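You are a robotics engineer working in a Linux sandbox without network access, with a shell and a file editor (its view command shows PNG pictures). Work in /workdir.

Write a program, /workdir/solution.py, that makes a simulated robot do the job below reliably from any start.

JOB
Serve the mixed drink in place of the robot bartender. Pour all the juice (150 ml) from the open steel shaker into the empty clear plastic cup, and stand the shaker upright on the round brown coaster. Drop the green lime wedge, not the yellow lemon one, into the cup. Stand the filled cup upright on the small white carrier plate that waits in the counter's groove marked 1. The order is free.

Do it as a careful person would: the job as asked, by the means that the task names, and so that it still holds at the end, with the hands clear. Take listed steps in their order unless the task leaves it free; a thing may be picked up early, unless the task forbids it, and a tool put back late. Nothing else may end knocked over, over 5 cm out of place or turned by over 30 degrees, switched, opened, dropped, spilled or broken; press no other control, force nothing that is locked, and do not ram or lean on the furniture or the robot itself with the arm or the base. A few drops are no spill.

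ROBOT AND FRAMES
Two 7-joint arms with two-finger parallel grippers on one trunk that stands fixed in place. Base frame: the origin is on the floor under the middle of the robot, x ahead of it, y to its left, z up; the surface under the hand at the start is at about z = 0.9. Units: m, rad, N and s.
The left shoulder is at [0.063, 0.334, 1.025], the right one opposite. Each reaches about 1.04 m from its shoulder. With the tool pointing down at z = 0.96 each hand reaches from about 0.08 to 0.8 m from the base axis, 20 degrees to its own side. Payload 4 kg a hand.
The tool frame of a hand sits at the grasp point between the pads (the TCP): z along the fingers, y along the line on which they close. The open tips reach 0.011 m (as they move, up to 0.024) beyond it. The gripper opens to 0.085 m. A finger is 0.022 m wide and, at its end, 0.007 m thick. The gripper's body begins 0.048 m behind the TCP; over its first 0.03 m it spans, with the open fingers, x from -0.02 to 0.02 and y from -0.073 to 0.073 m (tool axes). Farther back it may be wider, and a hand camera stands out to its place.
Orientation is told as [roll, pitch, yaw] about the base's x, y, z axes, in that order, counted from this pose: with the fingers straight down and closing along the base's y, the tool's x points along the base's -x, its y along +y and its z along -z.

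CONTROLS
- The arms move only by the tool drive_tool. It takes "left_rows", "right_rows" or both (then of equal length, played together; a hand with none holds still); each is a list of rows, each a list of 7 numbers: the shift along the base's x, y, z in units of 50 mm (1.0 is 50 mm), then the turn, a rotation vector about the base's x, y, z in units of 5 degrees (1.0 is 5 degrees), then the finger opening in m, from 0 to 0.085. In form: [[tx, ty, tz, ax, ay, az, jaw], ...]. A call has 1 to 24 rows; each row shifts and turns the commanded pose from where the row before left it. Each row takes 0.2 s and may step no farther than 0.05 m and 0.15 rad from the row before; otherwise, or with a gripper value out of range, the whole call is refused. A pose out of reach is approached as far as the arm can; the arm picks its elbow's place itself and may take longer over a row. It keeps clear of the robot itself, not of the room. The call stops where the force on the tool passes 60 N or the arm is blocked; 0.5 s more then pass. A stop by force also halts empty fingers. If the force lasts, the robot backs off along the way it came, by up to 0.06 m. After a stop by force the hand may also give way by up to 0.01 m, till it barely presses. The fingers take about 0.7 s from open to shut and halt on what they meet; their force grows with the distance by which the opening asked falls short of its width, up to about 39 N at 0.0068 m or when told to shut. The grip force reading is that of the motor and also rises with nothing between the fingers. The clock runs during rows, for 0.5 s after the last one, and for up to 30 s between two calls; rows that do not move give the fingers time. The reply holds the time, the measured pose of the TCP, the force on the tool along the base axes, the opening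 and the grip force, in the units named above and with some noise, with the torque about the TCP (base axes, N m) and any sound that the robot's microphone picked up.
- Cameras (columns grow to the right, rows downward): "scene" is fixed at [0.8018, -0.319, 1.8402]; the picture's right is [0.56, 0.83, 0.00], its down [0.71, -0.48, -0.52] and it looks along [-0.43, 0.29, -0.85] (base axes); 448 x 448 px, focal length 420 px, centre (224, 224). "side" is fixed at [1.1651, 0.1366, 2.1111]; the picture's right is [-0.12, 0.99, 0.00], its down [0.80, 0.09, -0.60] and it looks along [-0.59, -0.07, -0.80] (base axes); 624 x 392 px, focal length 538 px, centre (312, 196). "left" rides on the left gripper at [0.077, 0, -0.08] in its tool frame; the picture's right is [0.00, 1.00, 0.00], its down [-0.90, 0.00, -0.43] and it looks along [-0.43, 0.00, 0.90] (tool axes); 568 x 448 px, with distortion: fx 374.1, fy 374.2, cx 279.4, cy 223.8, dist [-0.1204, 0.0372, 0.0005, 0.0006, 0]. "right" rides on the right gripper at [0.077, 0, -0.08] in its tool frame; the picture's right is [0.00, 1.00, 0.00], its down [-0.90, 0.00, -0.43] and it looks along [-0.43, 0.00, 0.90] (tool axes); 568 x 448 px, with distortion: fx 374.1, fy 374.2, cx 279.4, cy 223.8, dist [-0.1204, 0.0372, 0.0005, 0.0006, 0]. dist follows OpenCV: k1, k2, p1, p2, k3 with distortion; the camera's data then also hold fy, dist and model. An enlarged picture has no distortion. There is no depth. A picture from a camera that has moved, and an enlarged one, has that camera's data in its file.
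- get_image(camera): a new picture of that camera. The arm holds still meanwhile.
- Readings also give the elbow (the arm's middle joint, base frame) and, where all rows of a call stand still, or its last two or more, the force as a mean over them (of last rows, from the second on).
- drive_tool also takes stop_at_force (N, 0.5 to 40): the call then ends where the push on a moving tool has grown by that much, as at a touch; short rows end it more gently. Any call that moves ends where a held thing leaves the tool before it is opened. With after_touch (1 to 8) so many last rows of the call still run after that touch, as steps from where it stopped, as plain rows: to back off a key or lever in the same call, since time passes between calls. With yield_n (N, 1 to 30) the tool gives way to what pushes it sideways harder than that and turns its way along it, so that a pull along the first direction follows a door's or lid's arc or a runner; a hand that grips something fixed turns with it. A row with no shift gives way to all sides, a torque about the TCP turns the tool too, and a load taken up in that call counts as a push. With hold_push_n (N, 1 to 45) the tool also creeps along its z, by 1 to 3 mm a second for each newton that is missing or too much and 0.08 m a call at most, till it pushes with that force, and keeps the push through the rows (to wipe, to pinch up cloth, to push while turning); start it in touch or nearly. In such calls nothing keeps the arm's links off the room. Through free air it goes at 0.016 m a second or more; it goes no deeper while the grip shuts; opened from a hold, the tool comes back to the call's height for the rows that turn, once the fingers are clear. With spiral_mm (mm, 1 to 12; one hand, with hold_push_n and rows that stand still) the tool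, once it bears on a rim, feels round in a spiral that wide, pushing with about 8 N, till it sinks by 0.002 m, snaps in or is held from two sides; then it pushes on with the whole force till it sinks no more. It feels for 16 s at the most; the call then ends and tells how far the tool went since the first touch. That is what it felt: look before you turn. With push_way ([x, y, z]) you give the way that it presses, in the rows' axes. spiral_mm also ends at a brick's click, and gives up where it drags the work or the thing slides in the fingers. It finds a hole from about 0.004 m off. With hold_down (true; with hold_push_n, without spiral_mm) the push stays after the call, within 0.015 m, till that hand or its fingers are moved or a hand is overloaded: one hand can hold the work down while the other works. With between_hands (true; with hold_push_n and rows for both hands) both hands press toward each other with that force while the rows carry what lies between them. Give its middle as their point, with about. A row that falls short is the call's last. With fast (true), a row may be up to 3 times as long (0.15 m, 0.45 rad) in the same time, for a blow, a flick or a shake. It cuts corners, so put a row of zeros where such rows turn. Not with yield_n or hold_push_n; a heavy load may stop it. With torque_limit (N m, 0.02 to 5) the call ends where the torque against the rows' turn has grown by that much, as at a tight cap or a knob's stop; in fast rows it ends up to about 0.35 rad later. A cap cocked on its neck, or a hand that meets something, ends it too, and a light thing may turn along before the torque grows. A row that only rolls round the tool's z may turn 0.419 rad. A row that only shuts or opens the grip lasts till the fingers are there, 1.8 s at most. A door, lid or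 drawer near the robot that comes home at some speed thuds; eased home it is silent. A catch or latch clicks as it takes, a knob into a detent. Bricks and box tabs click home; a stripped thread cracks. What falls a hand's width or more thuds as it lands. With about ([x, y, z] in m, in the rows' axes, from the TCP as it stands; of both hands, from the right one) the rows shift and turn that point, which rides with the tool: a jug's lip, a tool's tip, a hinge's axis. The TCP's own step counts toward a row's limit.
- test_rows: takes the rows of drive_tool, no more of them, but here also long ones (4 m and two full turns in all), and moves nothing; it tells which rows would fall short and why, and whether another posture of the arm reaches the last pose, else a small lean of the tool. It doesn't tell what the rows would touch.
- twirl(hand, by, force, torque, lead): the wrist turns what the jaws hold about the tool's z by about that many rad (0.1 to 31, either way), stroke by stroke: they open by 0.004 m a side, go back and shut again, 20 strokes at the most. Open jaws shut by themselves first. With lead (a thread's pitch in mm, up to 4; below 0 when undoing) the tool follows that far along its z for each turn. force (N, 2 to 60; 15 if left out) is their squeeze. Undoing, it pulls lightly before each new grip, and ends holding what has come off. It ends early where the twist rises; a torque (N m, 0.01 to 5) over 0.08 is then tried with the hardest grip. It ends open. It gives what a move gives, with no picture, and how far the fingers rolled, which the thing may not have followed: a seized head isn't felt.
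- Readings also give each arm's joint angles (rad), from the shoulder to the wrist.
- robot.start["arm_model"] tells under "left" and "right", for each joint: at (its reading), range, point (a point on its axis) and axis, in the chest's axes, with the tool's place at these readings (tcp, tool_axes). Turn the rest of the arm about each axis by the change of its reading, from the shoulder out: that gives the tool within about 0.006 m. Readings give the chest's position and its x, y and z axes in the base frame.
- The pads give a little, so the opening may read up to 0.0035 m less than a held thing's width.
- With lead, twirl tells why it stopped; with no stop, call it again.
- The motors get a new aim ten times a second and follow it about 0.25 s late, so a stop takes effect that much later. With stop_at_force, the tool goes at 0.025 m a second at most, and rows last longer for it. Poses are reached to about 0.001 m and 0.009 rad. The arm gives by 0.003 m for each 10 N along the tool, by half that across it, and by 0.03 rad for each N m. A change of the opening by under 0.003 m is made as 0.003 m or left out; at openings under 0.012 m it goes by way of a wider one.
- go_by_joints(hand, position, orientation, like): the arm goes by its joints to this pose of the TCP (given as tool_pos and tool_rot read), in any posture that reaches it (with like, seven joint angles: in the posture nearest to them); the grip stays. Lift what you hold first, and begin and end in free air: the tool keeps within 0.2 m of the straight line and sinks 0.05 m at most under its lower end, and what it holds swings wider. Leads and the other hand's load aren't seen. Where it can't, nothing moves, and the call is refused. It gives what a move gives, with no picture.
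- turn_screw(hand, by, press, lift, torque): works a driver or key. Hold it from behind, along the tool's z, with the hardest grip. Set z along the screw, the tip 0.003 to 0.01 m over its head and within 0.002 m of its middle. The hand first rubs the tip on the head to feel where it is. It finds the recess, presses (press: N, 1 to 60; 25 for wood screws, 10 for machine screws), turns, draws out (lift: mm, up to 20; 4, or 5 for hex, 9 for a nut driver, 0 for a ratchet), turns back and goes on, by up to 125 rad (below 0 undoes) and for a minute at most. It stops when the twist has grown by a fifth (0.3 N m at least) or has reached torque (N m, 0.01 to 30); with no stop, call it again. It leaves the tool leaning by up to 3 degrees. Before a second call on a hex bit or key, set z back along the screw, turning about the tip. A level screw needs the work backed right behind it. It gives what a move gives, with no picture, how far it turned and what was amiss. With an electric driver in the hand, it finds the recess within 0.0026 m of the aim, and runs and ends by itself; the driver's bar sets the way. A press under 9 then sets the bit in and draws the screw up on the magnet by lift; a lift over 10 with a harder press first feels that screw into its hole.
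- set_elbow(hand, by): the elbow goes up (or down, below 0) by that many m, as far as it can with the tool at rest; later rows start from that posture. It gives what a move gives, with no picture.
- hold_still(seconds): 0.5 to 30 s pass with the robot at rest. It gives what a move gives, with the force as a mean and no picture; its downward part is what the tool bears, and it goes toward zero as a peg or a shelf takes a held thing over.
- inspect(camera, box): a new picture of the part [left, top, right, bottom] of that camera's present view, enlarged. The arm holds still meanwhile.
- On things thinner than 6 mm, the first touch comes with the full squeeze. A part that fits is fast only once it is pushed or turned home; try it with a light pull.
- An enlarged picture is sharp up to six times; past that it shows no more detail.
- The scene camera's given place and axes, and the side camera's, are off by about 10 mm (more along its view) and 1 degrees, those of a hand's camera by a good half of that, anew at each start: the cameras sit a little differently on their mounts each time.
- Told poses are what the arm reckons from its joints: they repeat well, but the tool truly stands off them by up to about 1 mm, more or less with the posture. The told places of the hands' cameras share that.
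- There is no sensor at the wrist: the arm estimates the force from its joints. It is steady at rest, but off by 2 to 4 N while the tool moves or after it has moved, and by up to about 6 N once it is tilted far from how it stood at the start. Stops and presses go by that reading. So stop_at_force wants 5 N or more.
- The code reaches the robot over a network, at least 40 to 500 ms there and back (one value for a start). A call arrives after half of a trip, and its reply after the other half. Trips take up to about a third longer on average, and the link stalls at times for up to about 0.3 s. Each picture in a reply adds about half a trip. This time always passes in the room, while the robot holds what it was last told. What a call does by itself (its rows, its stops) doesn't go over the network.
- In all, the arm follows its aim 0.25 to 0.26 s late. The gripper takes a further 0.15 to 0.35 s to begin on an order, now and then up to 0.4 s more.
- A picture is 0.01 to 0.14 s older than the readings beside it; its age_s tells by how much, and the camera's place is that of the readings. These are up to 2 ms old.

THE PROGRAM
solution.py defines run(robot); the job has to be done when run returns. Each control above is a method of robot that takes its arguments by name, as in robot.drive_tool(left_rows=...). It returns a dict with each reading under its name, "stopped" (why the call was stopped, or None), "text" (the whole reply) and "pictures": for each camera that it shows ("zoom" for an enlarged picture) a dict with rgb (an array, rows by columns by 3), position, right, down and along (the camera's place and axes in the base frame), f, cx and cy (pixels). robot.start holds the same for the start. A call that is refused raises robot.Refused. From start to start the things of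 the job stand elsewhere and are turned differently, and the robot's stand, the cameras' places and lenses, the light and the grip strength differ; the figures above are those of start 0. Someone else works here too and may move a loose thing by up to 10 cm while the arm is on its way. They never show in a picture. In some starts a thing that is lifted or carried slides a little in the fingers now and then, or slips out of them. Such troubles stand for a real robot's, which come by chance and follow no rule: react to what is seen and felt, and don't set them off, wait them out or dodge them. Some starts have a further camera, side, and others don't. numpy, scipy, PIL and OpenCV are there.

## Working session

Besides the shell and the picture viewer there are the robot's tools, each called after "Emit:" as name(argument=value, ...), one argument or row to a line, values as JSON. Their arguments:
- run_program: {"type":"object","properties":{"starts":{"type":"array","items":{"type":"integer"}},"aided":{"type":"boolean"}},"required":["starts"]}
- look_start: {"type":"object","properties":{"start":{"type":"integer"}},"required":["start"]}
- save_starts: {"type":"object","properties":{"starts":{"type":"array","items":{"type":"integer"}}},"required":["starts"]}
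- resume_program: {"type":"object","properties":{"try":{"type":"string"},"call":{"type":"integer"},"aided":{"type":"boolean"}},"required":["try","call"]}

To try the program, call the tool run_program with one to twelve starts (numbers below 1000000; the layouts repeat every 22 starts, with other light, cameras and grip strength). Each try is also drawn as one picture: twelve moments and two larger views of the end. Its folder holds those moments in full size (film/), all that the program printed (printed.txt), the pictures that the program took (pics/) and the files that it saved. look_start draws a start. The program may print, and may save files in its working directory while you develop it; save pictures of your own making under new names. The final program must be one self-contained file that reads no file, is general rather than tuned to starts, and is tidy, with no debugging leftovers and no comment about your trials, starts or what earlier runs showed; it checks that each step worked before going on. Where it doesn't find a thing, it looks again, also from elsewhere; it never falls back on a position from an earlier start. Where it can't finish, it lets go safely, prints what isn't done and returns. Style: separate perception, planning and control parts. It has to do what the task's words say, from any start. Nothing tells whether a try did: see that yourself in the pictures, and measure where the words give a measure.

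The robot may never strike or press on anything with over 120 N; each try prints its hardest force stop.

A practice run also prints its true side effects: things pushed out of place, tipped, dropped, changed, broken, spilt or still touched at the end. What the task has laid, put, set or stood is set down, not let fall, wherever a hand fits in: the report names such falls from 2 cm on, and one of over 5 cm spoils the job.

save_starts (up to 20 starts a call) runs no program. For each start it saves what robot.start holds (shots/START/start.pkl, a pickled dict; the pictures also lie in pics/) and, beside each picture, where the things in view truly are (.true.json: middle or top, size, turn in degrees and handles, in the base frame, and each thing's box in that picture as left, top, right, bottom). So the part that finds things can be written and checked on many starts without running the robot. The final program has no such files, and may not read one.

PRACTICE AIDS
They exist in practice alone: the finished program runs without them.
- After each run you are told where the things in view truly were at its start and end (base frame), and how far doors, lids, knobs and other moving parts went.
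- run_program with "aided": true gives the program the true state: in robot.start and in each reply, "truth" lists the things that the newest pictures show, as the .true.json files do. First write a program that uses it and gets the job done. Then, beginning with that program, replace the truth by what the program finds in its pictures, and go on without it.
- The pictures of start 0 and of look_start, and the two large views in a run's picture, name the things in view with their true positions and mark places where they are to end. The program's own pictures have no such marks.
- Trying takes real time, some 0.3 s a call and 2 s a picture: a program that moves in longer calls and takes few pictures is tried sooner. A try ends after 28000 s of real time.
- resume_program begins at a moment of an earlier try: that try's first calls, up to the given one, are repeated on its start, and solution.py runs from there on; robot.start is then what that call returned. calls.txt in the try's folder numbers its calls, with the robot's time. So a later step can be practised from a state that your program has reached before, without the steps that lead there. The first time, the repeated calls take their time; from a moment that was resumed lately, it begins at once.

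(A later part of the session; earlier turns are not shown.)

```bash
cd /workdir; grep -E "held cup|note (plate|cup)|stop" runs/033_start18/out.txt | tail -12 | cut -c1-130; echo; grep -E "survey|lime" runs/033_start3/out.txt | cut -c1-120 | head -30; echo; grep -E "lime|watch|views" runs/033_start1/out.txt | grep -v "travel.*add_lime" | cut -c1-120; echo; grep -E "held shaker|let_go|TROUBLE|close_in" runs/033_start14/out.txt | cut -c1-110; for s in 107 5 3 0 18 17 1; do echo $s $(grep "held shaker" runs/033_start$s/out.txt | awk '{print $5}') "| cup" $(grep "held cup" runs/033_start$s/out.txt | sed 's/.*slide \(\S*\).*true tilt \(\S*\).*/\1,\2deg/'); done
```

```text
44 note cup [ 0.576 -0.094  0.9  ] 0 1.4 4 err [-0.6  0.2] 0
97 stop stopped in row 12 (left hand): the force on the tool changed by as muc
110 note plate [ 0.46  -0.318  0.886] -7 1.6 4 err [-0.6  1.9] 0
113 note plate [ 0.461 -0.318  0.886] -7 1.4 4 err [-0.2  1.7] 0
119 note cup [ 0.576 -0.094  0.9  ] 0 1.1 4 err [-0.6  0.4] 0
124 held cup slide 7 swing 0 tilt 0 err [ 0.  0. -1.] true tilt 2 0.0059
127 held cup slide 7 swing 0 tilt 0 err [ 1.  1. -1.] true tilt 2 0.0059
127 note plate [ 0.461 -0.318  0.886] -7 1.1 4 err [0.2 1.6] 0
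129 held cup slide 7 swing 0 tilt 0 err [ 1.  1. -1.] true tilt 2 0.0059
131 stop stopped in row 9 (right hand): the force on the tool changed by as muc
132 held cup slide 9 swing 1 tilt 1 err [1. 1. 1.] true tilt 3 0.0064
139 note cup [ 0.46  -0.32   0.886] -20 1.3 2 err [0.1 0.6] -20

0 travel right rest/find_way/survey/add_lime 12 [0.6, 0.6]
3 travel left find_way/survey/add_lime 36 [0.6, 0.7]
6 travel left find_way/survey/add_lime 37 [0.4, 0.4]
10 travel left rest/find_way/survey/add_lime 11 [0.5, 0.6]
13 travel right find_way/survey/add_lime 35 [0.1, 0.1]
16 travel right find_way/survey/add_lime 46 [0.1, 0.1]
19 travel right rest/survey/add_lime 12 [0.5, 0.5]
24 note lime [0.375 0.164 0.9  ] -69 4.6 1 err [ 0.4 -0.6] 0
24 note lime [0.375 0.164 0.9  ] -69 4.6 2 err [ 0.4 -0.6] 0
24 note lime [0.374 0.166 0.9  ] -65 4.5 3 err [-1.3  1.1] 4
24 travel left find_way/examine/take/add_lime 46 [0.2, 0.2]
27 travel left find_way/close_in/pick/take/add_lime 3 [1.1, 1.6]
30 note lime [0.374 0.163 0.9  ] -67 2.1 4 err [-0.8 -1.6] 2
35 travel left find_way/close_in/bring/add_lime 36 [0.7, 0.8]
42 jump lime [0.535 0.051 0.908] -29 2.5 2 err [-5.7 -2. ] 4

21 note lime [ 0.599 -0.045  0.9  ] -8 7.7 1 err [-9.8  1.7] 176
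21 note lime [ 0.599 -0.045  0.9  ] -8 7.7 2 err [-9.8  1.7] 176
21 note lime [ 0.601 -0.046  0.9  ] -6 6.2 3 err [-7.7  0.6] 178
24 note lime [ 0.596 -0.046  0.9  ] -7 3.9 4 err [-13.3   1. ] 177
27 jump lime [ 0.611 -0.047  0.9  ] -4 2.1 3 err [1.7 0.1] -180
30 note lime [ 0.612 -0.047  0.9  ] -3 2.2 4 err [2.6 0.2] -179
42 jump lime [ 0.389 -0.04   0.908] 51 2.6 2 err [-6.6  3.3] 176
75 travel right watch/close_in/pour 22 [0.2, 0.3]
78 travel right rest/watch/close_in/pour 12 [0.4, 0.4]

25 travel right find_way/close_in/pick/take/add_lime 3 [2.8, 3.6]
33 travel right find_way/close_in/bring/add_lime 35 [1.0, 1.0]
54 travel left find_way/close_in/pick/take/pour 6 [7.0, 7.2]
63 held shaker slide 18 swing 3 tilt 3 err [1. 1. 1.] true tilt 4 0.0049
63 travel left find_way/close_in/pour 13 [2.0, 2.3]
67 held shaker slide 24 swing 4 tilt 2 err [ 1.  0. -3.] true tilt 3 0.0049
67 TROUBLE the shaker has slid too far in the fingers
67 travel left find_way/let_go 18 [2.6, 2.6]
72 held shaker slide 23 swing 4 tilt 0 err [ 0.  1. -2.] true tilt 1 0.0049
75 held shaker slide 22 swing 4 tilt 1 err [ 0. -0. -1.] true tilt 1 0.0049
77 travel left back_off/set_down/let_go 68 [0.0, 0.0]
91 travel left find_way/close_in/pick/take/pour 6 [4.3, 6.0]
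100 held shaker slide 2 swing 0 tilt 1 err [ 1. -0. -2.] true tilt 1 0.0049
100 travel left find_way/close_in/pour 17 [2.1, 2.1]
104 held shaker slide 6 swing 0 tilt 1 err [ 1. -1. -3.] true tilt 1 0.0049
104 travel right watch/close_in/pour 47 [0.2, 0.2]
107 travel right rest/watch/close_in/pour 12 [0.3, 0.5]
111 held shaker slide 6 swing 1 tilt 54 err [ 1. -1. -3.] true tilt 54 0.0046
113 held shaker slide 9 swing 2 tilt 67 err [ 1. -0. -5.] true tilt 67 0.0046
116 held shaker slide 10 swing 2 tilt 75 err [ 2. -1. -5.] true tilt 75 0.0046
119 held shaker slide 10 swing 2 tilt 84 err [ 1. -1. -5.] true tilt 84 0.0046
122 held shaker slide 10 swing 2 tilt 93 err [ 1. -1. -6.] true tilt 93 0.0046
124 held shaker slide 10 swing 2 tilt 106 err [ 1. -1. -5.] true tilt 106 0.0046
129 held shaker slide 8 swing 2 tilt 2 err [ 2. -1. -4.] true tilt 3 0.0046
129 travel left find_way/close_in/bring/stand 7 [2.5, 2.6]
133 held shaker slide 26 swing 3 tilt 2 err [ 1. -2. -1.] true tilt 2 0.0046
133 travel right watch/close_in/bring/stand 22 [2.3, 2.3]
137 travel right rest/watch/close_in/bring/stand 12 [0.2, 0.2]
140 travel left find_way/close_in/bring/stand 5 [2.5, 2.5]
143 held shaker slide 31 swing 4 tilt 1 err [ 1. -1. -1.] true tilt 2 0.0046
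143 travel right watch/close_in/bring/stand 19 [1.4, 1.5]
147 travel right rest/watch/close_in/bring/stand 12 [0.3, 0.3]
152 held shaker slide 32 swing 4 tilt 1 err [ 1. -0. -1.] true tilt 1 0.0046
155 held shaker slide 31 swing 4 tilt 0 err [ 1. -1. -1.] true tilt 1 0.0046
175 travel right find_way/close_in/pick/take/stand 3 [0.5, 0.6]
183 travel right find_way/close_in/bring/stand 36 [0.3, 0.4]
107 -2 -3 -1 1 0 0 0 -1 -4 -2 -2 -2 | cup 1,1deg 1,1deg 1,1deg 0,1deg
5 1 10 9 8 8 8 8 8 8 7 7 7 | cup 1,0deg 0,2deg -3,1deg -3,0deg
3 1 10 9 9 8 8 7 7 7 6 6 6 6 | cup -3,2deg -2,1deg -2,1deg -2,2deg
0 0 6 7 7 7 8 -4 -2 6 7 2 2 | cup 0,1deg 0,1deg 0,0deg 0,0deg
18 1 6 7 7 6 6 6 6 7 14 14 13 | cup 7,2deg 7,2deg 7,2deg 9,3deg
17 5 11 11 12 12 12 12 12 11 14 14 14 | cup 2,1deg 2,1deg 1,1deg 1,1deg
1 1 1 2 1 1 1 1 1 2 3 1 1 | cup 2,1deg 1,1deg 2,1deg 2,1deg
```

```bash
awk '{print $2}' /tmp/mock2.txt | sort | uniq -c; grep -v " ok " /tmp/mock2.txt | cut -c1-500; pgrep -fa mock.py | head
```

```text
     45 ok
```

```bash
cd /workdir; cat dev/build.sh; wc -l src/*.py; cat src/p4_job.py
```

```text
cd /workdir; cat src/p[0-4]*.py > solution.py; [ "$1" = final ] || cat dev/overlay.py >> solution.py
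python3 -c "import ast;ast.parse(open('solution.py').read())"; python3 -m pyflakes solution.py 2>/dev/null | head
  151 src/p0_shapes.py
  349 src/p1_perception.py
  366 src/p2_planning.py
  120 src/p3_control.py
  376 src/p4_job.py
 1362 total


# ======================================================================================================
# The job
# ======================================================================================================

Load = namedtuple("Load", "name grasp hold origin")
SURVEYS = [{"left": [(0.45, 0.12), (0.48, 0.42)], "right": [(0.45, -0.06), (0.42, -0.28)]},
           {"left": [(0.66, 0.42), (0.64, 0.16), (0.3, 0.2), (0.3, 0.48)],
            "right": [(0.64, -0.1), (0.3, -0.04), (0.34, -0.3)]}]
# The height on each thing that a near look aims at, and from how far.
VIEWING = {"shaker": (0.15, 0.32), "cup": (0.05, 0.28), "coaster": (0.01, 0.27), "plate": (0.02, 0.27),
           "lime": (0.02, 0.27)}
STANDS = {"shaker": ("coaster", COASTER_HEIGHT), "cup": ("plate", 0.0)}
SAFE_SLIDE = {"shaker": 0.022, "cup": 0.01}
POURING_PACES = [Pace(0.01, rate) for rate in (0.055, 0.02, 0.008, 0.006, 0.007, 0.016)]
UNMOVED, CENTRED = 0.016, 0.009


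class Bartender:
    """Does the steps of the job, each with its checks."""

    def __init__(self, robot):
        self.body, self.planner, self.scene = Body(robot), Planner(robot.start), Scene()
        self.places = self.scene.places
        self.fixed_cameras = [camera for camera in ("scene", "side") if camera in robot.start["pictures"]]
        self.mountings = dict.fromkeys(HANDS, (np.eye(4), 0.7))
        self.loads = {}
        self.resting = set()
        self.poured = False

    # ---- Moving about

    def stance(self, hand):
        body, load = self.body, self.loads.get(hand)
        return Stance(hand, body.aim[hand], body.joints(hand), body.width(hand), load and load.name, load and load.hold)

    def things(self, *but):
        return [solid for name, pose in self.places.items() if name not in but for solid in solids(name, pose)]

    def obstacles(self, hand, *but):
        return self.things(*but) + self.planner.solids_of(self.stance(OTHER[hand]))

    def travel(self, hand, plans):
        """Go along the first leg of the best plan that the arm manages, and tell which it was, if any."""
        for plan in plans[:10]:
            if self.body.manages(hand, np.concatenate(plan.legs)):
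                self.resting.discard(hand)
                self.body.follow(hand, plan.legs[0], STEADY if hand in self.loads else BRISK)
                return plan
        return None

    def rest(self, hand):
        """Bring an arm to rest at its own side. Tells whether it has moved for that."""
        if hand in self.resting or not self.travel(hand, self.planner.rest(self.stance(hand), self.obstacles(hand))):
            return False
        self.resting.add(hand)
        posture = self.planner.untwist(self.stance(hand))
        if posture and hand not in self.loads:
            attempt(self.body.assume, hand, *posture)
        return True

    def find_way(self, hand, planning):
        """With the other arm at rest, travel as planned from where this arm is, or else from its own rest."""
        self.rest(OTHER[hand])
        return self.travel(hand, planning()) or self.rest(hand) and self.travel(hand, planning())

    # ---- Looking

    def view(self, camera):
        """A new view, less what the robot and its loads cover. It also tells how that hand's load sits."""
        body, picture = self.body, self.body.picture(camera)
        screens = [solid for hand in HANDS if hand != camera for solid in self.planner.solids_of(self.stance(hand))]
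        if camera not in HANDS:
            return View(picture).past(screens)
        tool, load = body.pose(camera), self.loads.get(camera)
        if self.mountings[camera][1] < 1.1 and body.width(camera) > JAW_OPEN - 0.001:
            self.mountings[camera] = highest([self.mountings[camera], mounting_of(View(picture), tool)])
        view = View(picture, self.mountings[camera][0])
        if load and load.name == "lime" and not shows_held_lime(view, tool):
            raise Trouble("the lime is not between the fingers")
        view = view.past(finger_solids(tool, body.width(camera)))
        if load and load.name in VESSELS:
            hold, quality = hold_of(view, load.name, tool, load.grasp.grip, load.hold)
            if quality > 0.28:
                load = self.loads[camera] = load._replace(hold=hold)
        return view.past(screens + (solids(load.name, tool @ load.hold) if load else []))

    def survey(self, *wanted):
        """Look over the counter from more and more places, until the wanted things are found."""
        for spots in SURVEYS:
            if all(map(self.scene.knows, wanted)):
                return
            views = []
            for hand in HANDS:
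                for spot in spots[hand] * (hand not in self.loads):
                    self.body.jaw[hand] = JAW_OPEN
                    if self.find_way(hand, lambda: self.planner.look(self.stance(hand), np.array([(*spot, COUNTER_Z)]),
                                                                     [0.46], [90, 78, 66], self.obstacles(hand))):
                        views.append(self.view(hand))
            self.rest("right")
            for group in filter(None, (views, [self.view(camera) for camera in self.fixed_cameras])):
                self.scene.search(group)
            for view in views:
                self.scene.track(view)
        if not all(map(self.scene.knows, wanted)):
            raise Trouble("not found: " + ", ".join(name for name in wanted if not self.scene.knows(name)))

    def examine(self, hand, name, looks=1):
        """Look at a thing from near, until so many views from different sides agree. Gives the last of them."""
        shunned, agreeing = [], 0
        for _ in range(looks + 4):
            self.survey(name)
            (height, distance), before = VIEWING[name], self.places[name]
            if not self.find_way(hand, lambda: self.planner.look(
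                    self.stance(hand), carried(before, ring(0.04, height, 6)[:, 0]), [distance], [58, 72],
                    self.obstacles(hand), self.obstacles(hand, name, *WEDGES), shunned)):
                break
            shunned.append(self.body.aim[hand])
            view = self.view(hand)
            if name in self.scene.track(view):
                agreeing = agreeing + 1 if change(before, self.places[name]) < UNMOVED else 0
            elif len(shunned) > 1:
                self.scene.doubt(name)
            if agreeing == looks:
                return view
        raise Trouble(f"the {hand} hand gets no good look at the {name}")

    def watch(self, hand, name):
        """Look at a thing past the other arm, and get out of that arm's way again. Gives the view that shows it."""
        shunned, showing = [], None
        while not showing and len(shunned) < 2:
            plans = self.planner.look(self.stance(hand), carried(self.places[name], CORES[name][::5, 0]), [0.3, 0.42],
                                      [36, 54], self.obstacles(hand), self.obstacles(hand, name), shunned)
            view = self.travel(hand, plans) and self.view(hand)
            showing = view if view and name in self.scene.track(view) else None
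            shunned.append(self.body.aim[hand])
        if hand not in self.resting and not self.rest(hand):
            raise Trouble(f"the {hand} arm cannot get out of the way")
        return showing

    def views_of(self, hand, name):
        """Views of a thing, as many as are wanted: from the fixed cameras, then from near with a free hand."""
        yield from map(self.view, self.fixed_cameras)
        yield self.watch(hand, name) or self.examine(hand, name)

    def close_in(self, hand, name, planning):
        """Go to where a plan closes in on a thing and look again; start over if something has moved meanwhile.

        Gives the plan, and the small shift by which the last look corrects it.
        """
        confirmed = False
        for _ in range(6):
            before, load = dict(self.places), self.loads.get(hand)
            plan = self.find_way(hand, planning)
            if not plan:
                raise Trouble(f"the {hand} arm has no clear way to the {name}")
            view = self.check_hold(hand, arrived=name in ("coaster", "plate")) if load else self.view(hand)
            seen = name in self.scene.track(view) or load and self.watch(OTHER[hand], name)
            if not seen and not confirmed:
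                self.scene.doubt(name)
                self.survey(name)
                confirmed = change(before[name], self.places[name]) < UNMOVED
            elif all(change(pose, self.places[thing]) < UNMOVED for thing, pose in before.items()):
                if not load or change(load.hold, self.loads[hand].hold) < UNMOVED:
                    return plan, shift(self.places[name][:3, 3] - before[name][:3, 3])
            if name == "shaker":
                self.examine(hand, name)
        raise Trouble(f"the {name} does not stay in its place")

    # ---- Taking and putting

    def check_hold(self, hand, arrived=False):
        """Make sure that the load is still in the fingers, and deep enough to carry it on. Gives the view taken."""
        view, load = self.view(hand), self.loads[hand]
        if not self.body.holds(hand):
            raise Trouble(f"the {load.name} has left the fingers")
        if load.name in VESSELS and not arrived and (load.hold @ load.grasp.grip)[2, 3] > SAFE_SLIDE[load.name]:
            raise Trouble(f"the {load.name} has slid too far in the fingers")
        return view

    def pick(self, hand, name):
        body = self.body
        body.jaw[hand] = OPENING[name]
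        grasp = self.close_in(hand, name, lambda: self.plan_taking(hand, name))[0].note
        origin = self.places[name]
        grip = origin @ grasp.grip
        body.move(hand, grip @ shift(-DRAW * Z))
        if body.feel(hand, grip, 12, step=0.004) and change(body.pose(hand), grip) > 0.006:
            self.back_off(hand)
            raise Trouble(f"the fingers met something on their way to the {name}")
        body.grip(hand, 0.0)
        if not body.holds(hand) or body.width(hand) > (0.034 if name == "lime" else 0.012):
            self.back_off(hand)
            raise Trouble(f"the fingers did not close on the {name}")
        self.loads[hand] = Load(name, grasp, inverse(grasp.grip), origin)
        self.scene.remove(name)
        body.move(hand, raised(grip, LIFT))
        self.check_hold(hand)

    def set_down(self, hand, spot, yaw):
        """From above a spot, lower the load upright until it stands, correct it if it stands amiss, and let go."""
        body, goal = self.body, shift(spot) @ turn(Z, yaw)
        body.move(hand, raised(goal, 0.035) @ inverse(self.loads[hand].hold), STEADY)
        for _ in range(4):
            self.view(hand)
            down = goal @ inverse(self.loads[hand].hold)
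            body.move(hand, raised(down, 0.02))
            touched = body.feel(hand, raised(down, -0.014), 6)
            self.view(hand)
            stands = body.pose(hand) @ self.loads[hand].hold
            landed = touched and stands[2, 3] < goal[2, 3] + 0.011
            if landed and apart(stands, goal) < 0.005 and tilt_of(stands) < 4 * DEG:
                break
        if not landed:
            body.move(hand, raised(body.aim[hand], LIFT))
            raise Trouble(f"the {self.loads[hand].name} does not come to stand")
        self.scene.expect(self.loads.pop(hand).name, goal)
        self.back_off(hand)

    def back_off(self, hand):
        """Open the fingers and draw them off what is between them."""
        body = self.body
        body.grip(hand, max(body.jaw[hand], body.width(hand) + 0.012, 0.028))
        attempt(body.move, hand, body.aim[hand] @ shift(-DRAW * Z))  # As far as the arm reaches.
        self.travel(hand, self.planner.withdraw(self.stance(hand), self.obstacles(hand)))

    def spot_for(self, name):
        base, height = STANDS[name]
        return self.places[base][:3, 3] + height * Z

    def plan_delivery(self, stance, arm=()):
        """Plans to bring a load to where it is to end, past the other arm. The lime never passes over the shaker."""
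        if stance.load in VESSELS:
            return self.planner.put(stance, [self.spot_for(stance.load)], [*self.things(stance.load), *arm])
        over_shaker = rod(self.places["shaker"], 0, 0.3, 0.02)
        return self.planner.drop(stance, self.places["cup"], [*self.things("lime", "cup"), *arm, over_shaker])

    def plan_parking(self, hand):
        """Plans to set a load down right below, or else where it came from, or else on a free spot nearby."""
        stance, has_room = self.stance(hand), self.scene.has_room
        below = np.r_[(stance.pose @ stance.hold)[:2, 3], COUNTER_Z]
        nearby = below + grid(span(0.2, 0.1), span(0.2, 0.1), [0])
        for spots in ([below] * has_room(below), [self.loads[hand].origin[:3, 3]], list(filter(has_room, nearby))):
            plans = self.planner.put(stance, spots, self.obstacles(hand), looking=False)
            if plans:
                break
        return plans

    def plan_taking(self, hand, name):
        """Plans to take a thing, ranked by how well the grasp also serves for what follows."""
        stance, plans = self.stance(hand), []
        for take in self.planner.take(stance, name, self.places[name], self.things(name)):
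            if len(plans) > 2 and ranked(plans)[0].cost < take.cost + 1.5 or len(plans) > 5:
                break
            loaded = after(stance, take, jaw=0.02 if name == "lime" else 0.006, load=name, hold=inverse(take.note.grip))
            if name == "shaker" and not self.poured:
                pours = self.planner.pour(loaded, self.places["cup"], take.note.spout, self.things(name, "cup"))
                for pour in pours[:1]:
                    onward = min((plan.cost for plan in self.plan_delivery(after(loaded, pour, 0))), default=8)
                    plans.append(take._replace(cost=take.cost + pour.cost + onward))
            else:
                plans += [take._replace(cost=take.cost + plan.cost) for plan in self.plan_delivery(loaded)[:1]]
        return ranked(plans)

    def best_hand(self, name):
        for _ in range(2):
            offers = [(plan.cost, hand) for hand in HANDS for plan in self.plan_taking(hand, name)]
            if offers:
                return min(offers)[1]
            for hand in HANDS:
                self.rest(hand)
        raise Trouble(f"neither hand can take the {name} from where it is")

    def take(self, name, *others):
        """Examine a thing and those that it is meant for, and take it. Tells with which hand."""
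        self.survey(name, *others)
        hand = self.best_hand(name)
        for thing in others if name == "lime" else (*others, name):
            if thing in VESSELS or not self.scene.near(name, thing, 0.08):  # What it stands on is hidden.
                self.examine(hand, thing, 2 if thing in MARKS else 1)
        self.pick(hand, name)
        return hand

    def bring(self, hand, target):
        """Close in on a target with the load that is meant for it."""
        return self.close_in(hand, target, lambda: self.plan_delivery(
            self.stance(hand), self.planner.solids_of(self.stance(OTHER[hand]))))

    def let_go(self):
        """After trouble: set down what is still held."""
        for hand, load in list(self.loads.items()):
            if not self.body.holds(hand):
                self.scene.expect(self.loads.pop(hand).name, load.origin)
                self.scene.doubt(load.name)
                self.back_off(hand)
                continue
            plan = self.find_way(hand, lambda: self.plan_parking(hand))
            if not plan:
                raise Trouble(f"there is no place to set the {load.name} down")
            self.set_down(hand, *plan.note)

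    # ---- The steps

    def add_lime(self):
        body = self.body
        self.survey("lime", "cup", "shaker")
        if not self.scene.near("lime", "cup", CUP.foot):
            hand = self.take("lime", "cup")
            plan, correction = self.bring(hand, "cup")
            way_in = correction @ np.concatenate(plan.legs[1:])
            body.follow(hand, way_in, GENTLE)
            body.grip(hand, body.width(hand) + 0.014)
            self.scene.expect(self.loads.pop(hand).name, raised(self.places["cup"], 0.008))
            body.follow(hand, way_in[::-1], GENTLE)
            if "lime" not in self.scene.track(self.view(hand)) and not self.poured:  # Under juice it cannot be seen.
                self.examine(hand, "lime")
            if not self.scene.near("lime", "cup", CUP.foot):
                raise Trouble("the lime lies beside the cup")
        self.scene.remove("lime")

    def pour(self):
        body, hand = self.body, self.take("shaker", "cup", "coaster")
        plan, _ = self.close_in(hand, "cup", lambda: self.planner.pour(
            self.stance(hand), self.places["cup"], self.loads[hand].grasp.spout, self.obstacles(hand, "cup")))
        way = [body.aim[hand]]
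        try:
            for stage, pace in zip([plan.legs[1][-2:], *plan.legs[2:]], POURING_PACES):
                poses = [over_cup(pose, self.loads[hand].hold, self.places["cup"]) for pose in stage[1:]]
                body.follow(hand, np.array([way[-1], *poses]), pace)
                way += poses
                self.view(hand)
            body.wait(3)
            drained = tilt_of(body.pose(hand) @ self.loads[hand].hold) > 97 * DEG
        finally:
            body.follow(hand, np.array([body.aim[hand], *way[::-1]]), Pace(0.02, 0.07))
        if not drained:
            raise Trouble("the shaker was not tilted far enough to drain")
        self.poured = any(shows_juice(view, self.places["cup"]) for view in self.views_of(OTHER[hand], "cup"))
        if not self.poured:
            raise Trouble("no juice shows in the cup")

    def stand(self, name):
        """Stand a vessel on what is meant for it, and see that it stands upright in the middle."""
        base, hand = STANDS[name][0], next(iter(self.loads), None)
        if not self.poured:
            raise Trouble("the juice is not poured yet")
        if hand:
            self.check_hold(hand)
        if not self.scene.near(name, base, CENTRED):
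            hand = hand or self.take(name, base)
            plan, _ = self.bring(hand, base)
            self.set_down(hand, self.spot_for(name), plan.note[1])
        self.examine(hand or ("left" if self.places[name][1, 3] > 0 else "right"), name)
        if not self.scene.near(name, base, CENTRED):
            raise Trouble(f"the {name} stands off the middle of the {base}")


def run(robot):
    bartender = Bartender(robot)
    steps = {"drop the lime into the cup": bartender.add_lime,
             "pour the juice": bartender.pour,
             "stand the shaker on the coaster": lambda: bartender.stand("shaker"),
             "stand the cup on the carrier plate": lambda: bartender.stand("cup")}
    troubles = dict.fromkeys(steps, "not begun")
    # A step that fails twice waits for the next round, by when the other steps may have made room for it.
    for _, step, _ in product(range(3), steps, range(2)):
        if troubles[step]:
            troubles[step] = attempt(steps[step])
            if troubles[step] and all(attempt(bartender.let_go) for _ in range(3)):
                break
    for hand in HANDS:
        attempt(bartender.rest, hand)
    for step, trouble in troubles.items():
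        if trouble:
            print(f"Not done: {step} ({trouble}).")
```

```bash
pkill -f mock.py; cd /workdir; sh dev/build.sh final; wc -l solution.py; grep -nE "open\(|pickle|truth|imwrite|\.save\(|print\(" solution.py; awk 'length>120' solution.py | wc -l; cp solution.py /tmp/final_034.py; cp -r src /tmp/src_034
```

```text
1362 solution.py
1362:            print(f"Not done: {step} ({trouble}).")
0
```

Emit:
run_program(
  starts=[330,331,332,333,334,335,336,337,338,339,340,341],
)

```text
start 330: the program ran to its end; ended at 263 s after 140 calls; force stops 0; side effects: none; picture: runs/034_start330/film.png
truly, at the start (base frame, m): left steel shaker middle [0.256, 0.112, 0.982], turned 107.0 degrees; clear plastic cup middle [0.567, 0.005, 0.947], turned -84.0 degrees; coaster middle [0.319, 0.436, 0.903], turned 161.0 degrees; lime wedge middle [0.667, 0.157, 0.91], turned -105.0 degrees; first lane plate top [0.461, -0.32, 0.886], turned -90.0 degrees; left steel shaker clip middle [0.304, 0.176, 1.039], turned to 50.0 degrees (shut 0.0, open 50.0); left steel shaker lid middle [0.202, 0.096, 1.115], turned to 95.0 degrees (shut 0.0, open 105.0); lemon wedge middle [0.6, 0.272, 0.912], turned -90.0 degrees; first lane carrier middle [0.479, -0.322, 0.885], slid to 0.9 (shut 0.0, open 0.9)
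truly, at the end (base frame, m): left steel shaker middle [0.315, 0.435, 0.988], turned 108.0 degrees; clear plastic cup middle [0.461, -0.318, 0.933], turned -81.0 degrees; coaster middle [0.318, 0.435, 0.903], turned 161.0 degrees; lime wedge middle [0.468, -0.322, 0.897], turned -113.0 degrees; first lane plate top [0.462, -0.32, 0.886], turned -90.0 degrees; left steel shaker clip middle [0.362, 0.499, 1.045], turned to 50.0 degrees (shut 0.0, open 50.0); left steel shaker lid middle [0.261, 0.418, 1.121], turned to 95.2 degrees (shut 0.0, open 105.0)
truly, parts that move: left steel shaker clip turns from 0 (shut) to 50 (open) degrees: 50 at the start, 50 to 50 on the way, 50 at the end; left steel shaker lid turns from 0 (shut) to 105 (open) degrees: 95 at the start, 94.8 to 95.2 on the way, 95.2 at the end; first lane carrier slides from 0 (shut) to 900 (open) mm: 900 at the start, 898.6 to 900 on the way, 898.7 at the end

start 331: the program ran to its end; ended at 310 s after 151 calls; force stops 0; side effects: none; picture: runs/034_start331/film.png
truly, at the start (base frame, m): left steel shaker middle [0.483, 0.134, 0.982], turned -142.0 degrees; clear plastic cup middle [0.383, -0.033, 0.947], turned 101.0 degrees; coaster middle [0.406, 0.376, 0.903], turned 174.0 degrees; lime wedge middle [0.609, -0.047, 0.91], turned 176.0 degrees; first lane plate top [0.461, -0.27, 0.886], turned -90.0 degrees; left steel shaker clip middle [0.407, 0.158, 1.039], turned to 50.0 degrees (shut 0.0, open 50.0); left steel shaker lid middle [0.518, 0.09, 1.115], turned to 95.0 degrees (shut 0.0, open 105.0); first lane carrier middle [0.479, -0.272, 0.885], slid to 0.9 (shut 0.0, open 0.9)
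truly, at the end (base frame, m): left steel shaker middle [0.407, 0.373, 0.988], turned 169.0 degrees; clear plastic cup middle [0.462, -0.27, 0.933], turned 99.0 degrees; coaster middle [0.406, 0.375, 0.903], turned 174.0 degrees; first lane plate top [0.461, -0.27, 0.886], turned -90.0 degrees; left steel shaker clip middle [0.374, 0.445, 1.045], turned to 50.0 degrees (shut 0.0, open 50.0); left steel shaker lid middle [0.396, 0.317, 1.121], turned to 95.2 degrees (shut 0.0, open 105.0)
truly, parts that move: left steel shaker clip turns from 0 (shut) to 50 (open) degrees: 50 at the start, 50 to 50 on the way, 50 at the end; left steel shaker lid turns from 0 (shut) to 105 (open) degrees: 95 at the start, 95 to 95.2 on the way, 95.2 at the end; first lane carrier slides from 0 (shut) to 900 (open) mm: 900 at the start, 900 to 900 on the way, 900 at the end

start 332: the program ran to its end; ended at 277 s after 142 calls; force stops 0; side effects: none; picture: runs/034_start332/film.png
truly, at the start (base frame, m): left steel shaker middle [0.373, 0.29, 0.982], turned -154.0 degrees; clear plastic cup middle [0.45, -0.125, 0.947], turned -90.0 degrees; coaster middle [0.603, 0.388, 0.903], turned -10.0 degrees; lime wedge middle [0.405, -0.029, 0.91], turned -78.0 degrees; first lane plate top [0.511, -0.27, 0.886], turned -90.0 degrees; left steel shaker lid middle [0.397, 0.239, 1.115], turned to 95.0 degrees (shut 0.0, open 105.0); left steel shaker clip middle [0.303, 0.328, 1.039], turned to 50.0 degrees (shut 0.0, open 50.0); first lane carrier middle [0.529, -0.272, 0.885], slid to 0.9 (shut 0.0, open 0.9); lemon wedge middle [0.65, 0.075, 0.912], turned -90.0 degrees
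truly, at the end (base frame, m): left steel shaker middle [0.606, 0.387, 0.988], turned -149.0 degrees; clear plastic cup middle [0.511, -0.271, 0.933], turned -86.0 degrees; coaster middle [0.603, 0.387, 0.903], turned -10.0 degrees; lime wedge middle [0.517, -0.282, 0.907], turned -161.0 degrees; first lane plate top [0.511, -0.27, 0.886], turned -90.0 degrees
truly, parts that move: left steel shaker lid turns from 0 (shut) to 105 (open) degrees: 95 at the start, 95 to 95.7 on the way, 95.7 at the end; left steel shaker clip turns from 0 (shut) to 50 (open) degrees: 50 at the start, 50 to 50 on the way, 50 at the end; first lane carrier slides from 0 (shut) to 900 (open) mm: 900 at the start, 900 to 900 on the way, 900 at the end

start 333: the program ran to its end; ended at 291 s after 154 calls; force stops 0; side effects: none; picture: runs/034_start333/film.png
truly, at the start (base frame, m): left steel shaker middle [0.537, 0.393, 0.982], turned 160.0 degrees; clear plastic cup middle [0.535, 0.046, 0.947], turned 104.0 degrees; coaster middle [0.699, 0.512, 0.903], turned 35.0 degrees; lime wedge middle [0.375, 0.165, 0.91], turned -69.0 degrees; first lane plate top [0.511, -0.27, 0.886], turned -90.0 degrees; left steel shaker lid middle [0.517, 0.34, 1.115], turned to 95.0 degrees (shut 0.0, open 105.0); left steel shaker clip middle [0.516, 0.469, 1.039], turned to 50.0 degrees (shut 0.0, open 50.0); first lane carrier middle [0.529, -0.272, 0.885], slid to 0.9 (shut 0.0, open 0.9)
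truly, at the end (base frame, m): left steel shaker middle [0.698, 0.514, 0.988], turned -131.0 degrees; clear plastic cup middle [0.511, -0.268, 0.933], turned 87.0 degrees; coaster middle [0.7, 0.512, 0.903], turned 35.0 degrees; first lane plate top [0.512, -0.27, 0.886], turned -90.0 degrees; left steel shaker clip middle [0.619, 0.521, 1.045], turned to 50.0 degrees (shut 0.0, open 50.0)
truly, parts that move: left steel shaker lid turns from 0 (shut) to 105 (open) degrees: 95 at the start, 95 to 95.3 on the way, 95.3 at the end; left steel shaker clip turns from 0 (shut) to 50 (open) degrees: 50 at the start, 50 to 50 on the way, 50 at the end; first lane carrier slides from 0 (shut) to 900 (open) mm: 900 at the start, 899.1 to 900 on the way, 899.2 at the end

start 334: the program ran to its end; ended at 281 s after 146 calls; force stops 0; side effects: none; picture: runs/034_start334/film.png
truly, at the start (base frame, m): left steel shaker middle [0.496, 0.07, 0.982], turned 158.0 degrees; clear plastic cup middle [0.415, -0.077, 0.947], turned -157.0 degrees; coaster middle [0.592, 0.389, 0.903], turned -161.0 degrees; lime wedge middle [0.62, 0.14, 0.91], turned 120.0 degrees; first lane plate top [0.411, -0.319, 0.886], turned -90.0 degrees; left steel shaker lid middle [0.474, 0.018, 1.115], turned to 95.0 degrees (shut 0.0, open 105.0); left steel shaker clip middle [0.478, 0.147, 1.039], turned to 50.0 degrees (shut 0.0, open 50.0); first lane carrier middle [0.429, -0.322, 0.885], slid to 0.9 (shut 0.0, open 0.9)
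truly, at the end (base frame, m): left steel shaker middle [0.59, 0.39, 0.988], turned 91.0 degrees; clear plastic cup middle [0.41, -0.319, 0.933], turned -118.0 degrees; coaster middle [0.592, 0.389, 0.903], turned -161.0 degrees; first lane plate top [0.411, -0.32, 0.886], turned -90.0 degrees; left steel shaker lid middle [0.533, 0.389, 1.121], turned to 95.0 degrees (shut 0.0, open 105.0)
truly, parts that move: left steel shaker lid turns from 0 (shut) to 105 (open) degrees: 95 at the start, 94.9 to 95.1 on the way, 95 at the end; left steel shaker clip turns from 0 (shut) to 50 (open) degrees: 50 at the start, 50 to 50 on the way, 50 at the end; first lane carrier slides from 0 (shut) to 900 (open) mm: 900 at the start, 900 to 900 on the way, 900 at the end

start 335: the program ran to its end; ended at 296 s after 145 calls; force stops 0; side effects: none; picture: runs/034_start335/film.png
truly, at the start (base frame, m): left steel shaker middle [0.423, 0.107, 0.982], turned -95.0 degrees; clear plastic cup middle [0.4, -0.155, 0.947], turned -90.0 degrees; coaster middle [0.602, 0.392, 0.903], turned -2.0 degrees; lime wedge middle [0.441, 0.002, 0.91], turned 120.0 degrees; first lane plate top [0.461, -0.27, 0.886], turned -90.0 degrees; left steel shaker lid middle [0.479, 0.102, 1.115], turned to 95.0 degrees (shut 0.0, open 105.0); left steel shaker clip middle [0.354, 0.067, 1.039], turned to 50.0 degrees (shut 0.0, open 50.0); lemon wedge middle [0.6, 0.045, 0.912], turned -90.0 degrees; first lane carrier middle [0.479, -0.272, 0.885], slid to 0.9 (shut 0.0, open 0.9)
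truly, at the end (base frame, m): left steel shaker middle [0.602, 0.391, 0.988], turned -151.0 degrees; clear plastic cup middle [0.461, -0.269, 0.933], turned -88.0 degrees; coaster middle [0.602, 0.392, 0.903], turned -2.0 degrees; lime wedge middle [0.454, -0.267, 0.897], turned 76.0 degrees; first lane plate top [0.461, -0.27, 0.886], turned -90.0 degrees; left steel shaker clip middle [0.53, 0.426, 1.045], turned to 50.0 degrees (shut 0.0, open 50.0)
truly, parts that move: left steel shaker lid turns from 0 (shut) to 105 (open) degrees: 95 at the start, 95 to 95.1 on the way, 95 at the end; left steel shaker clip turns from 0 (shut) to 50 (open) degrees: 50 at the start, 50 to 50 on the way, 50 at the end; first lane carrier slides from 0 (shut) to 900 (open) mm: 900 at the start, 900 to 900 on the way, 900 at the end

start 336: the program ran to its end; ended at 286 s after 153 calls; force stops 0; side effects: none; picture: runs/034_start336/film.png
truly, at the start (base frame, m): left steel shaker middle [0.495, -0.014, 0.982], turned -17.0 degrees; clear plastic cup middle [0.407, -0.157, 0.947], turned 171.0 degrees; coaster middle [0.585, 0.218, 0.903], turned 140.0 degrees; lime wedge middle [0.668, -0.041, 0.91], turned 180.0 degrees; first lane plate top [0.511, -0.37, 0.886], turned -90.0 degrees; left steel shaker lid middle [0.511, 0.04, 1.115], turned to 95.0 degrees (shut 0.0, open 105.0); left steel shaker clip middle [0.52, -0.089, 1.039], turned to 50.0 degrees (shut 0.0, open 50.0); first lane carrier middle [0.529, -0.372, 0.885], slid to 0.9 (shut 0.0, open 0.9)
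truly, at the end (base frame, m): left steel shaker middle [0.578, 0.22, 0.988], turned 91.0 degrees; clear plastic cup middle [0.513, -0.37, 0.933], turned -174.0 degrees; coaster middle [0.585, 0.218, 0.903], turned 140.0 degrees; lime wedge middle [0.512, -0.369, 0.898], turned 147.0 degrees; first lane plate top [0.511, -0.37, 0.886], turned -90.0 degrees
truly, parts that move: left steel shaker lid turns from 0 (shut) to 105 (open) degrees: 95 at the start, 95 to 95.2 on the way, 95.1 at the end; left steel shaker clip turns from 0 (shut) to 50 (open) degrees: 50 at the start, 50 to 50 on the way, 50 at the end; first lane carrier slides from 0 (shut) to 900 (open) mm: 900 at the start, 900 to 900 on the way, 900 at the end

start 337: the program ran to its end; ended at 279 s after 143 calls; force stops 0; side effects: none; picture: runs/034_start337/film.png
truly, at the start (base frame, m): left steel shaker middle [0.355, 0.228, 0.982], turned -63.0 degrees; clear plastic cup middle [0.295, -0.066, 0.947], turned 11.0 degrees; coaster middle [0.459, 0.439, 0.903], turned 104.0 degrees; lime wedge middle [0.6, 0.05, 0.91], turned -57.0 degrees; first lane plate top [0.461, -0.319, 0.886], turned -90.0 degrees; left steel shaker lid middle [0.405, 0.253, 1.115], turned to 95.0 degrees (shut 0.0, open 105.0); left steel shaker clip middle [0.318, 0.157, 1.039], turned to 50.0 degrees (shut 0.0, open 50.0); first lane carrier middle [0.479, -0.322, 0.885], slid to 0.9 (shut 0.0, open 0.9); lemon wedge middle [0.6, 0.138, 0.912], turned -90.0 degrees
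truly, at the end (base frame, m): left steel shaker middle [0.46, 0.438, 0.988], turned -169.0 degrees; clear plastic cup middle [0.462, -0.318, 0.933], turned 29.0 degrees; coaster middle [0.458, 0.438, 0.903], turned 105.0 degrees; lime wedge middle [0.471, -0.326, 0.907], turned -126.0 degrees; first lane plate top [0.461, -0.319, 0.886], turned -90.0 degrees; left steel shaker clip middle [0.403, 0.493, 1.045], turned to 50.0 degrees (shut 0.0, open 50.0); left steel shaker lid middle [0.471, 0.382, 1.121], turned to 94.8 degrees (shut 0.0, open 105.0)
truly, parts that move: left steel shaker lid turns from 0 (shut) to 105 (open) degrees: 95 at the start, 94.8 to 95.1 on the way, 94.8 at the end; left steel shaker clip turns from 0 (shut) to 50 (open) degrees: 50 at the start, 50 to 50 on the way, 50 at the end; first lane carrier slides from 0 (shut) to 900 (open) mm: 900 at the start, 899.4 to 900 on the way, 899.7 at the end

start 338: the program ran to its end; ended at 344 s after 154 calls; force stops 0; side effects: none; picture: runs/034_start338/film.png
truly, at the start (base frame, m): left steel shaker middle [0.218, 0.055, 0.982], turned -73.0 degrees; clear plastic cup middle [0.241, -0.11, 0.947], turned -12.0 degrees; coaster middle [0.449, 0.215, 0.903], turned 12.0 degrees; lime wedge middle [0.347, -0.027, 0.91], turned -153.0 degrees; first lane plate top [0.411, -0.319, 0.886], turned -90.0 degrees; left steel shaker lid middle [0.272, 0.071, 1.115], turned to 95.0 degrees (shut 0.0, open 105.0); left steel shaker clip middle [0.17, -0.009, 1.039], turned to 50.0 degrees (shut 0.0, open 50.0); lemon wedge middle [0.409, 0.1, 0.912], turned -90.0 degrees; first lane carrier middle [0.429, -0.322, 0.885], slid to 0.9 (shut 0.0, open 0.9)
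truly, at the end (base frame, m): left steel shaker middle [0.45, 0.211, 0.988], turned 171.0 degrees; clear plastic cup middle [0.41, -0.32, 0.933], turned -71.0 degrees; coaster middle [0.447, 0.215, 0.903], turned 12.0 degrees; lime wedge middle [0.406, -0.318, 0.897], turned 63.0 degrees; first lane plate top [0.412, -0.32, 0.886], turned -90.0 degrees; left steel shaker clip middle [0.414, 0.282, 1.045], turned to 50.0 degrees (shut 0.0, open 50.0)
truly, parts that move: left steel shaker lid turns from 0 (shut) to 105 (open) degrees: 95 at the start, 94.8 to 95.1 on the way, 95 at the end; left steel shaker clip turns from 0 (shut) to 50 (open) degrees: 50 at the start, 50 to 50 on the way, 50 at the end; first lane carrier slides from 0 (shut) to 900 (open) mm: 900 at the start, 898.7 to 900 on the way, 898.8 at the end

start 339: the program ran to its end; ended at 257 s after 142 calls; force stops 0; side effects: none; picture: runs/034_start339/film.png
truly, at the start (base frame, m): left steel shaker middle [0.354, 0.26, 0.982], turned -14.0 degrees; clear plastic cup middle [0.373, -0.012, 0.947], turned 45.0 degrees; coaster middle [0.29, 0.495, 0.903], turned -138.0 degrees; lime wedge middle [0.605, 0.036, 0.91], turned 104.0 degrees; first lane plate top [0.461, -0.27, 0.886], turned -90.0 degrees; left steel shaker lid middle [0.368, 0.315, 1.115], turned to 95.0 degrees (shut 0.0, open 105.0); left steel shaker clip middle [0.384, 0.187, 1.039], turned to 50.0 degrees (shut 0.0, open 50.0); first lane carrier middle [0.479, -0.272, 0.885], slid to 0.9 (shut 0.0, open 0.9); lemon wedge middle [0.6, 0.28, 0.912], turned -90.0 degrees
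truly, at the end (base frame, m): left steel shaker middle [0.288, 0.494, 0.988], turned 169.0 degrees; clear plastic cup middle [0.461, -0.27, 0.933], turned 65.0 degrees; coaster middle [0.291, 0.495, 0.903], turned -138.0 degrees; lime wedge middle [0.453, -0.263, 0.907], turned 43.0 degrees; first lane plate top [0.461, -0.27, 0.886], turned -90.0 degrees; left steel shaker clip middle [0.256, 0.566, 1.045], turned to 50.0 degrees (shut 0.0, open 50.0); left steel shaker lid middle [0.277, 0.438, 1.121], turned to 95.1 degrees (shut 0.0, open 105.0)
truly, parts that move: left steel shaker lid turns from 0 (shut) to 105 (open) degrees: 95 at the start, 94.8 to 95.1 on the way, 95.1 at the end; left steel shaker clip turns from 0 (shut) to 50 (open) degrees: 50 at the start, 50 to 50 on the way, 50 at the end; first lane carrier slides from 0 (shut) to 900 (open) mm: 900 at the start, 899.7 to 900 on the way, 899.7 at the end

start 340: the program ran to its end; ended at 318 s after 145 calls; force stops 0; side effects: none; picture: runs/034_start340/film.png
truly, at the start (base frame, m): left steel shaker middle [0.281, 0.104, 0.982], turned -83.0 degrees; clear plastic cup middle [0.378, -0.062, 0.947], turned 163.0 degrees; coaster middle [0.447, 0.247, 0.903], turned -175.0 degrees; lime wedge middle [0.502, -0.007, 0.91], turned 43.0 degrees; first lane plate top [0.461, -0.32, 0.886], turned -90.0 degrees; left steel shaker lid middle [0.337, 0.11, 1.115], turned to 95.0 degrees (shut 0.0, open 105.0); left steel shaker clip middle [0.222, 0.05, 1.039], turned to 50.0 degrees (shut 0.0, open 50.0); lemon wedge middle [0.506, 0.1, 0.912], turned -90.0 degrees; first lane carrier middle [0.479, -0.322, 0.885], slid to 0.9 (shut 0.0, open 0.9)
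truly, at the end (base frame, m): left steel shaker middle [0.445, 0.25, 0.988], turned 51.0 degrees; clear plastic cup middle [0.46, -0.321, 0.933], turned 168.0 degrees; coaster middle [0.447, 0.247, 0.903], turned -175.0 degrees; lime wedge middle [0.447, -0.324, 0.907], turned 95.0 degrees; first lane plate top [0.461, -0.32, 0.886], turned -90.0 degrees; left steel shaker lid middle [0.401, 0.286, 1.121], turned to 94.9 degrees (shut 0.0, open 105.0)
truly, parts that move: left steel shaker lid turns from 0 (shut) to 105 (open) degrees: 95 at the start, 94.8 to 95.1 on the way, 94.9 at the end; left steel shaker clip turns from 0 (shut) to 50 (open) degrees: 50 at the start, 50 to 50 on the way, 50 at the end; first lane carrier slides from 0 (shut) to 900 (open) mm: 900 at the start, 900 to 900 on the way, 900 at the end

start 341: the program ran to its end; ended at 293 s after 139 calls; force stops 0; side effects: none; picture: runs/034_start341/film.png
truly, at the start (base frame, m): left steel shaker middle [0.4, 0.354, 0.982], turned 104.0 degrees; clear plastic cup middle [0.486, -0.025, 0.947], turned -126.0 degrees; coaster middle [0.559, 0.5, 0.903], turned 95.0 degrees; lime wedge middle [0.636, 0.115, 0.91], turned 91.0 degrees; first lane plate top [0.511, -0.319, 0.886], turned -90.0 degrees; left steel shaker lid middle [0.345, 0.34, 1.115], turned to 95.0 degrees (shut 0.0, open 105.0); left steel shaker clip middle [0.451, 0.414, 1.039], turned to 50.0 degrees (shut 0.0, open 50.0); first lane carrier middle [0.529, -0.322, 0.885], slid to 0.9 (shut 0.0, open 0.9); lemon wedge middle [0.65, 0.221, 0.912], turned -90.0 degrees
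truly, at the end (base frame, m): left steel shaker middle [0.556, 0.499, 0.988], turned 109.0 degrees; clear plastic cup middle [0.512, -0.32, 0.933], turned -89.0 degrees; coaster middle [0.559, 0.5, 0.903], turned 95.0 degrees; first lane plate top [0.512, -0.319, 0.886], turned -90.0 degrees; left steel shaker lid middle [0.503, 0.48, 1.121], turned to 95.0 degrees (shut 0.0, open 105.0); left steel shaker clip middle [0.602, 0.564, 1.045], turned to 50.0 degrees (shut 0.0, open 50.0)
truly, parts that move: left steel shaker lid turns from 0 (shut) to 105 (open) degrees: 95 at the start, 94.8 to 95.1 on the way, 95 at the end; left steel shaker clip turns from 0 (shut) to 50 (open) degrees: 50 at the start, 50 to 50 on the way, 50 at the end; first lane carrier slides from 0 (shut) to 900 (open) mm: 900 at the start, 899.6 to 900 on the way, 899.6 at the end
```

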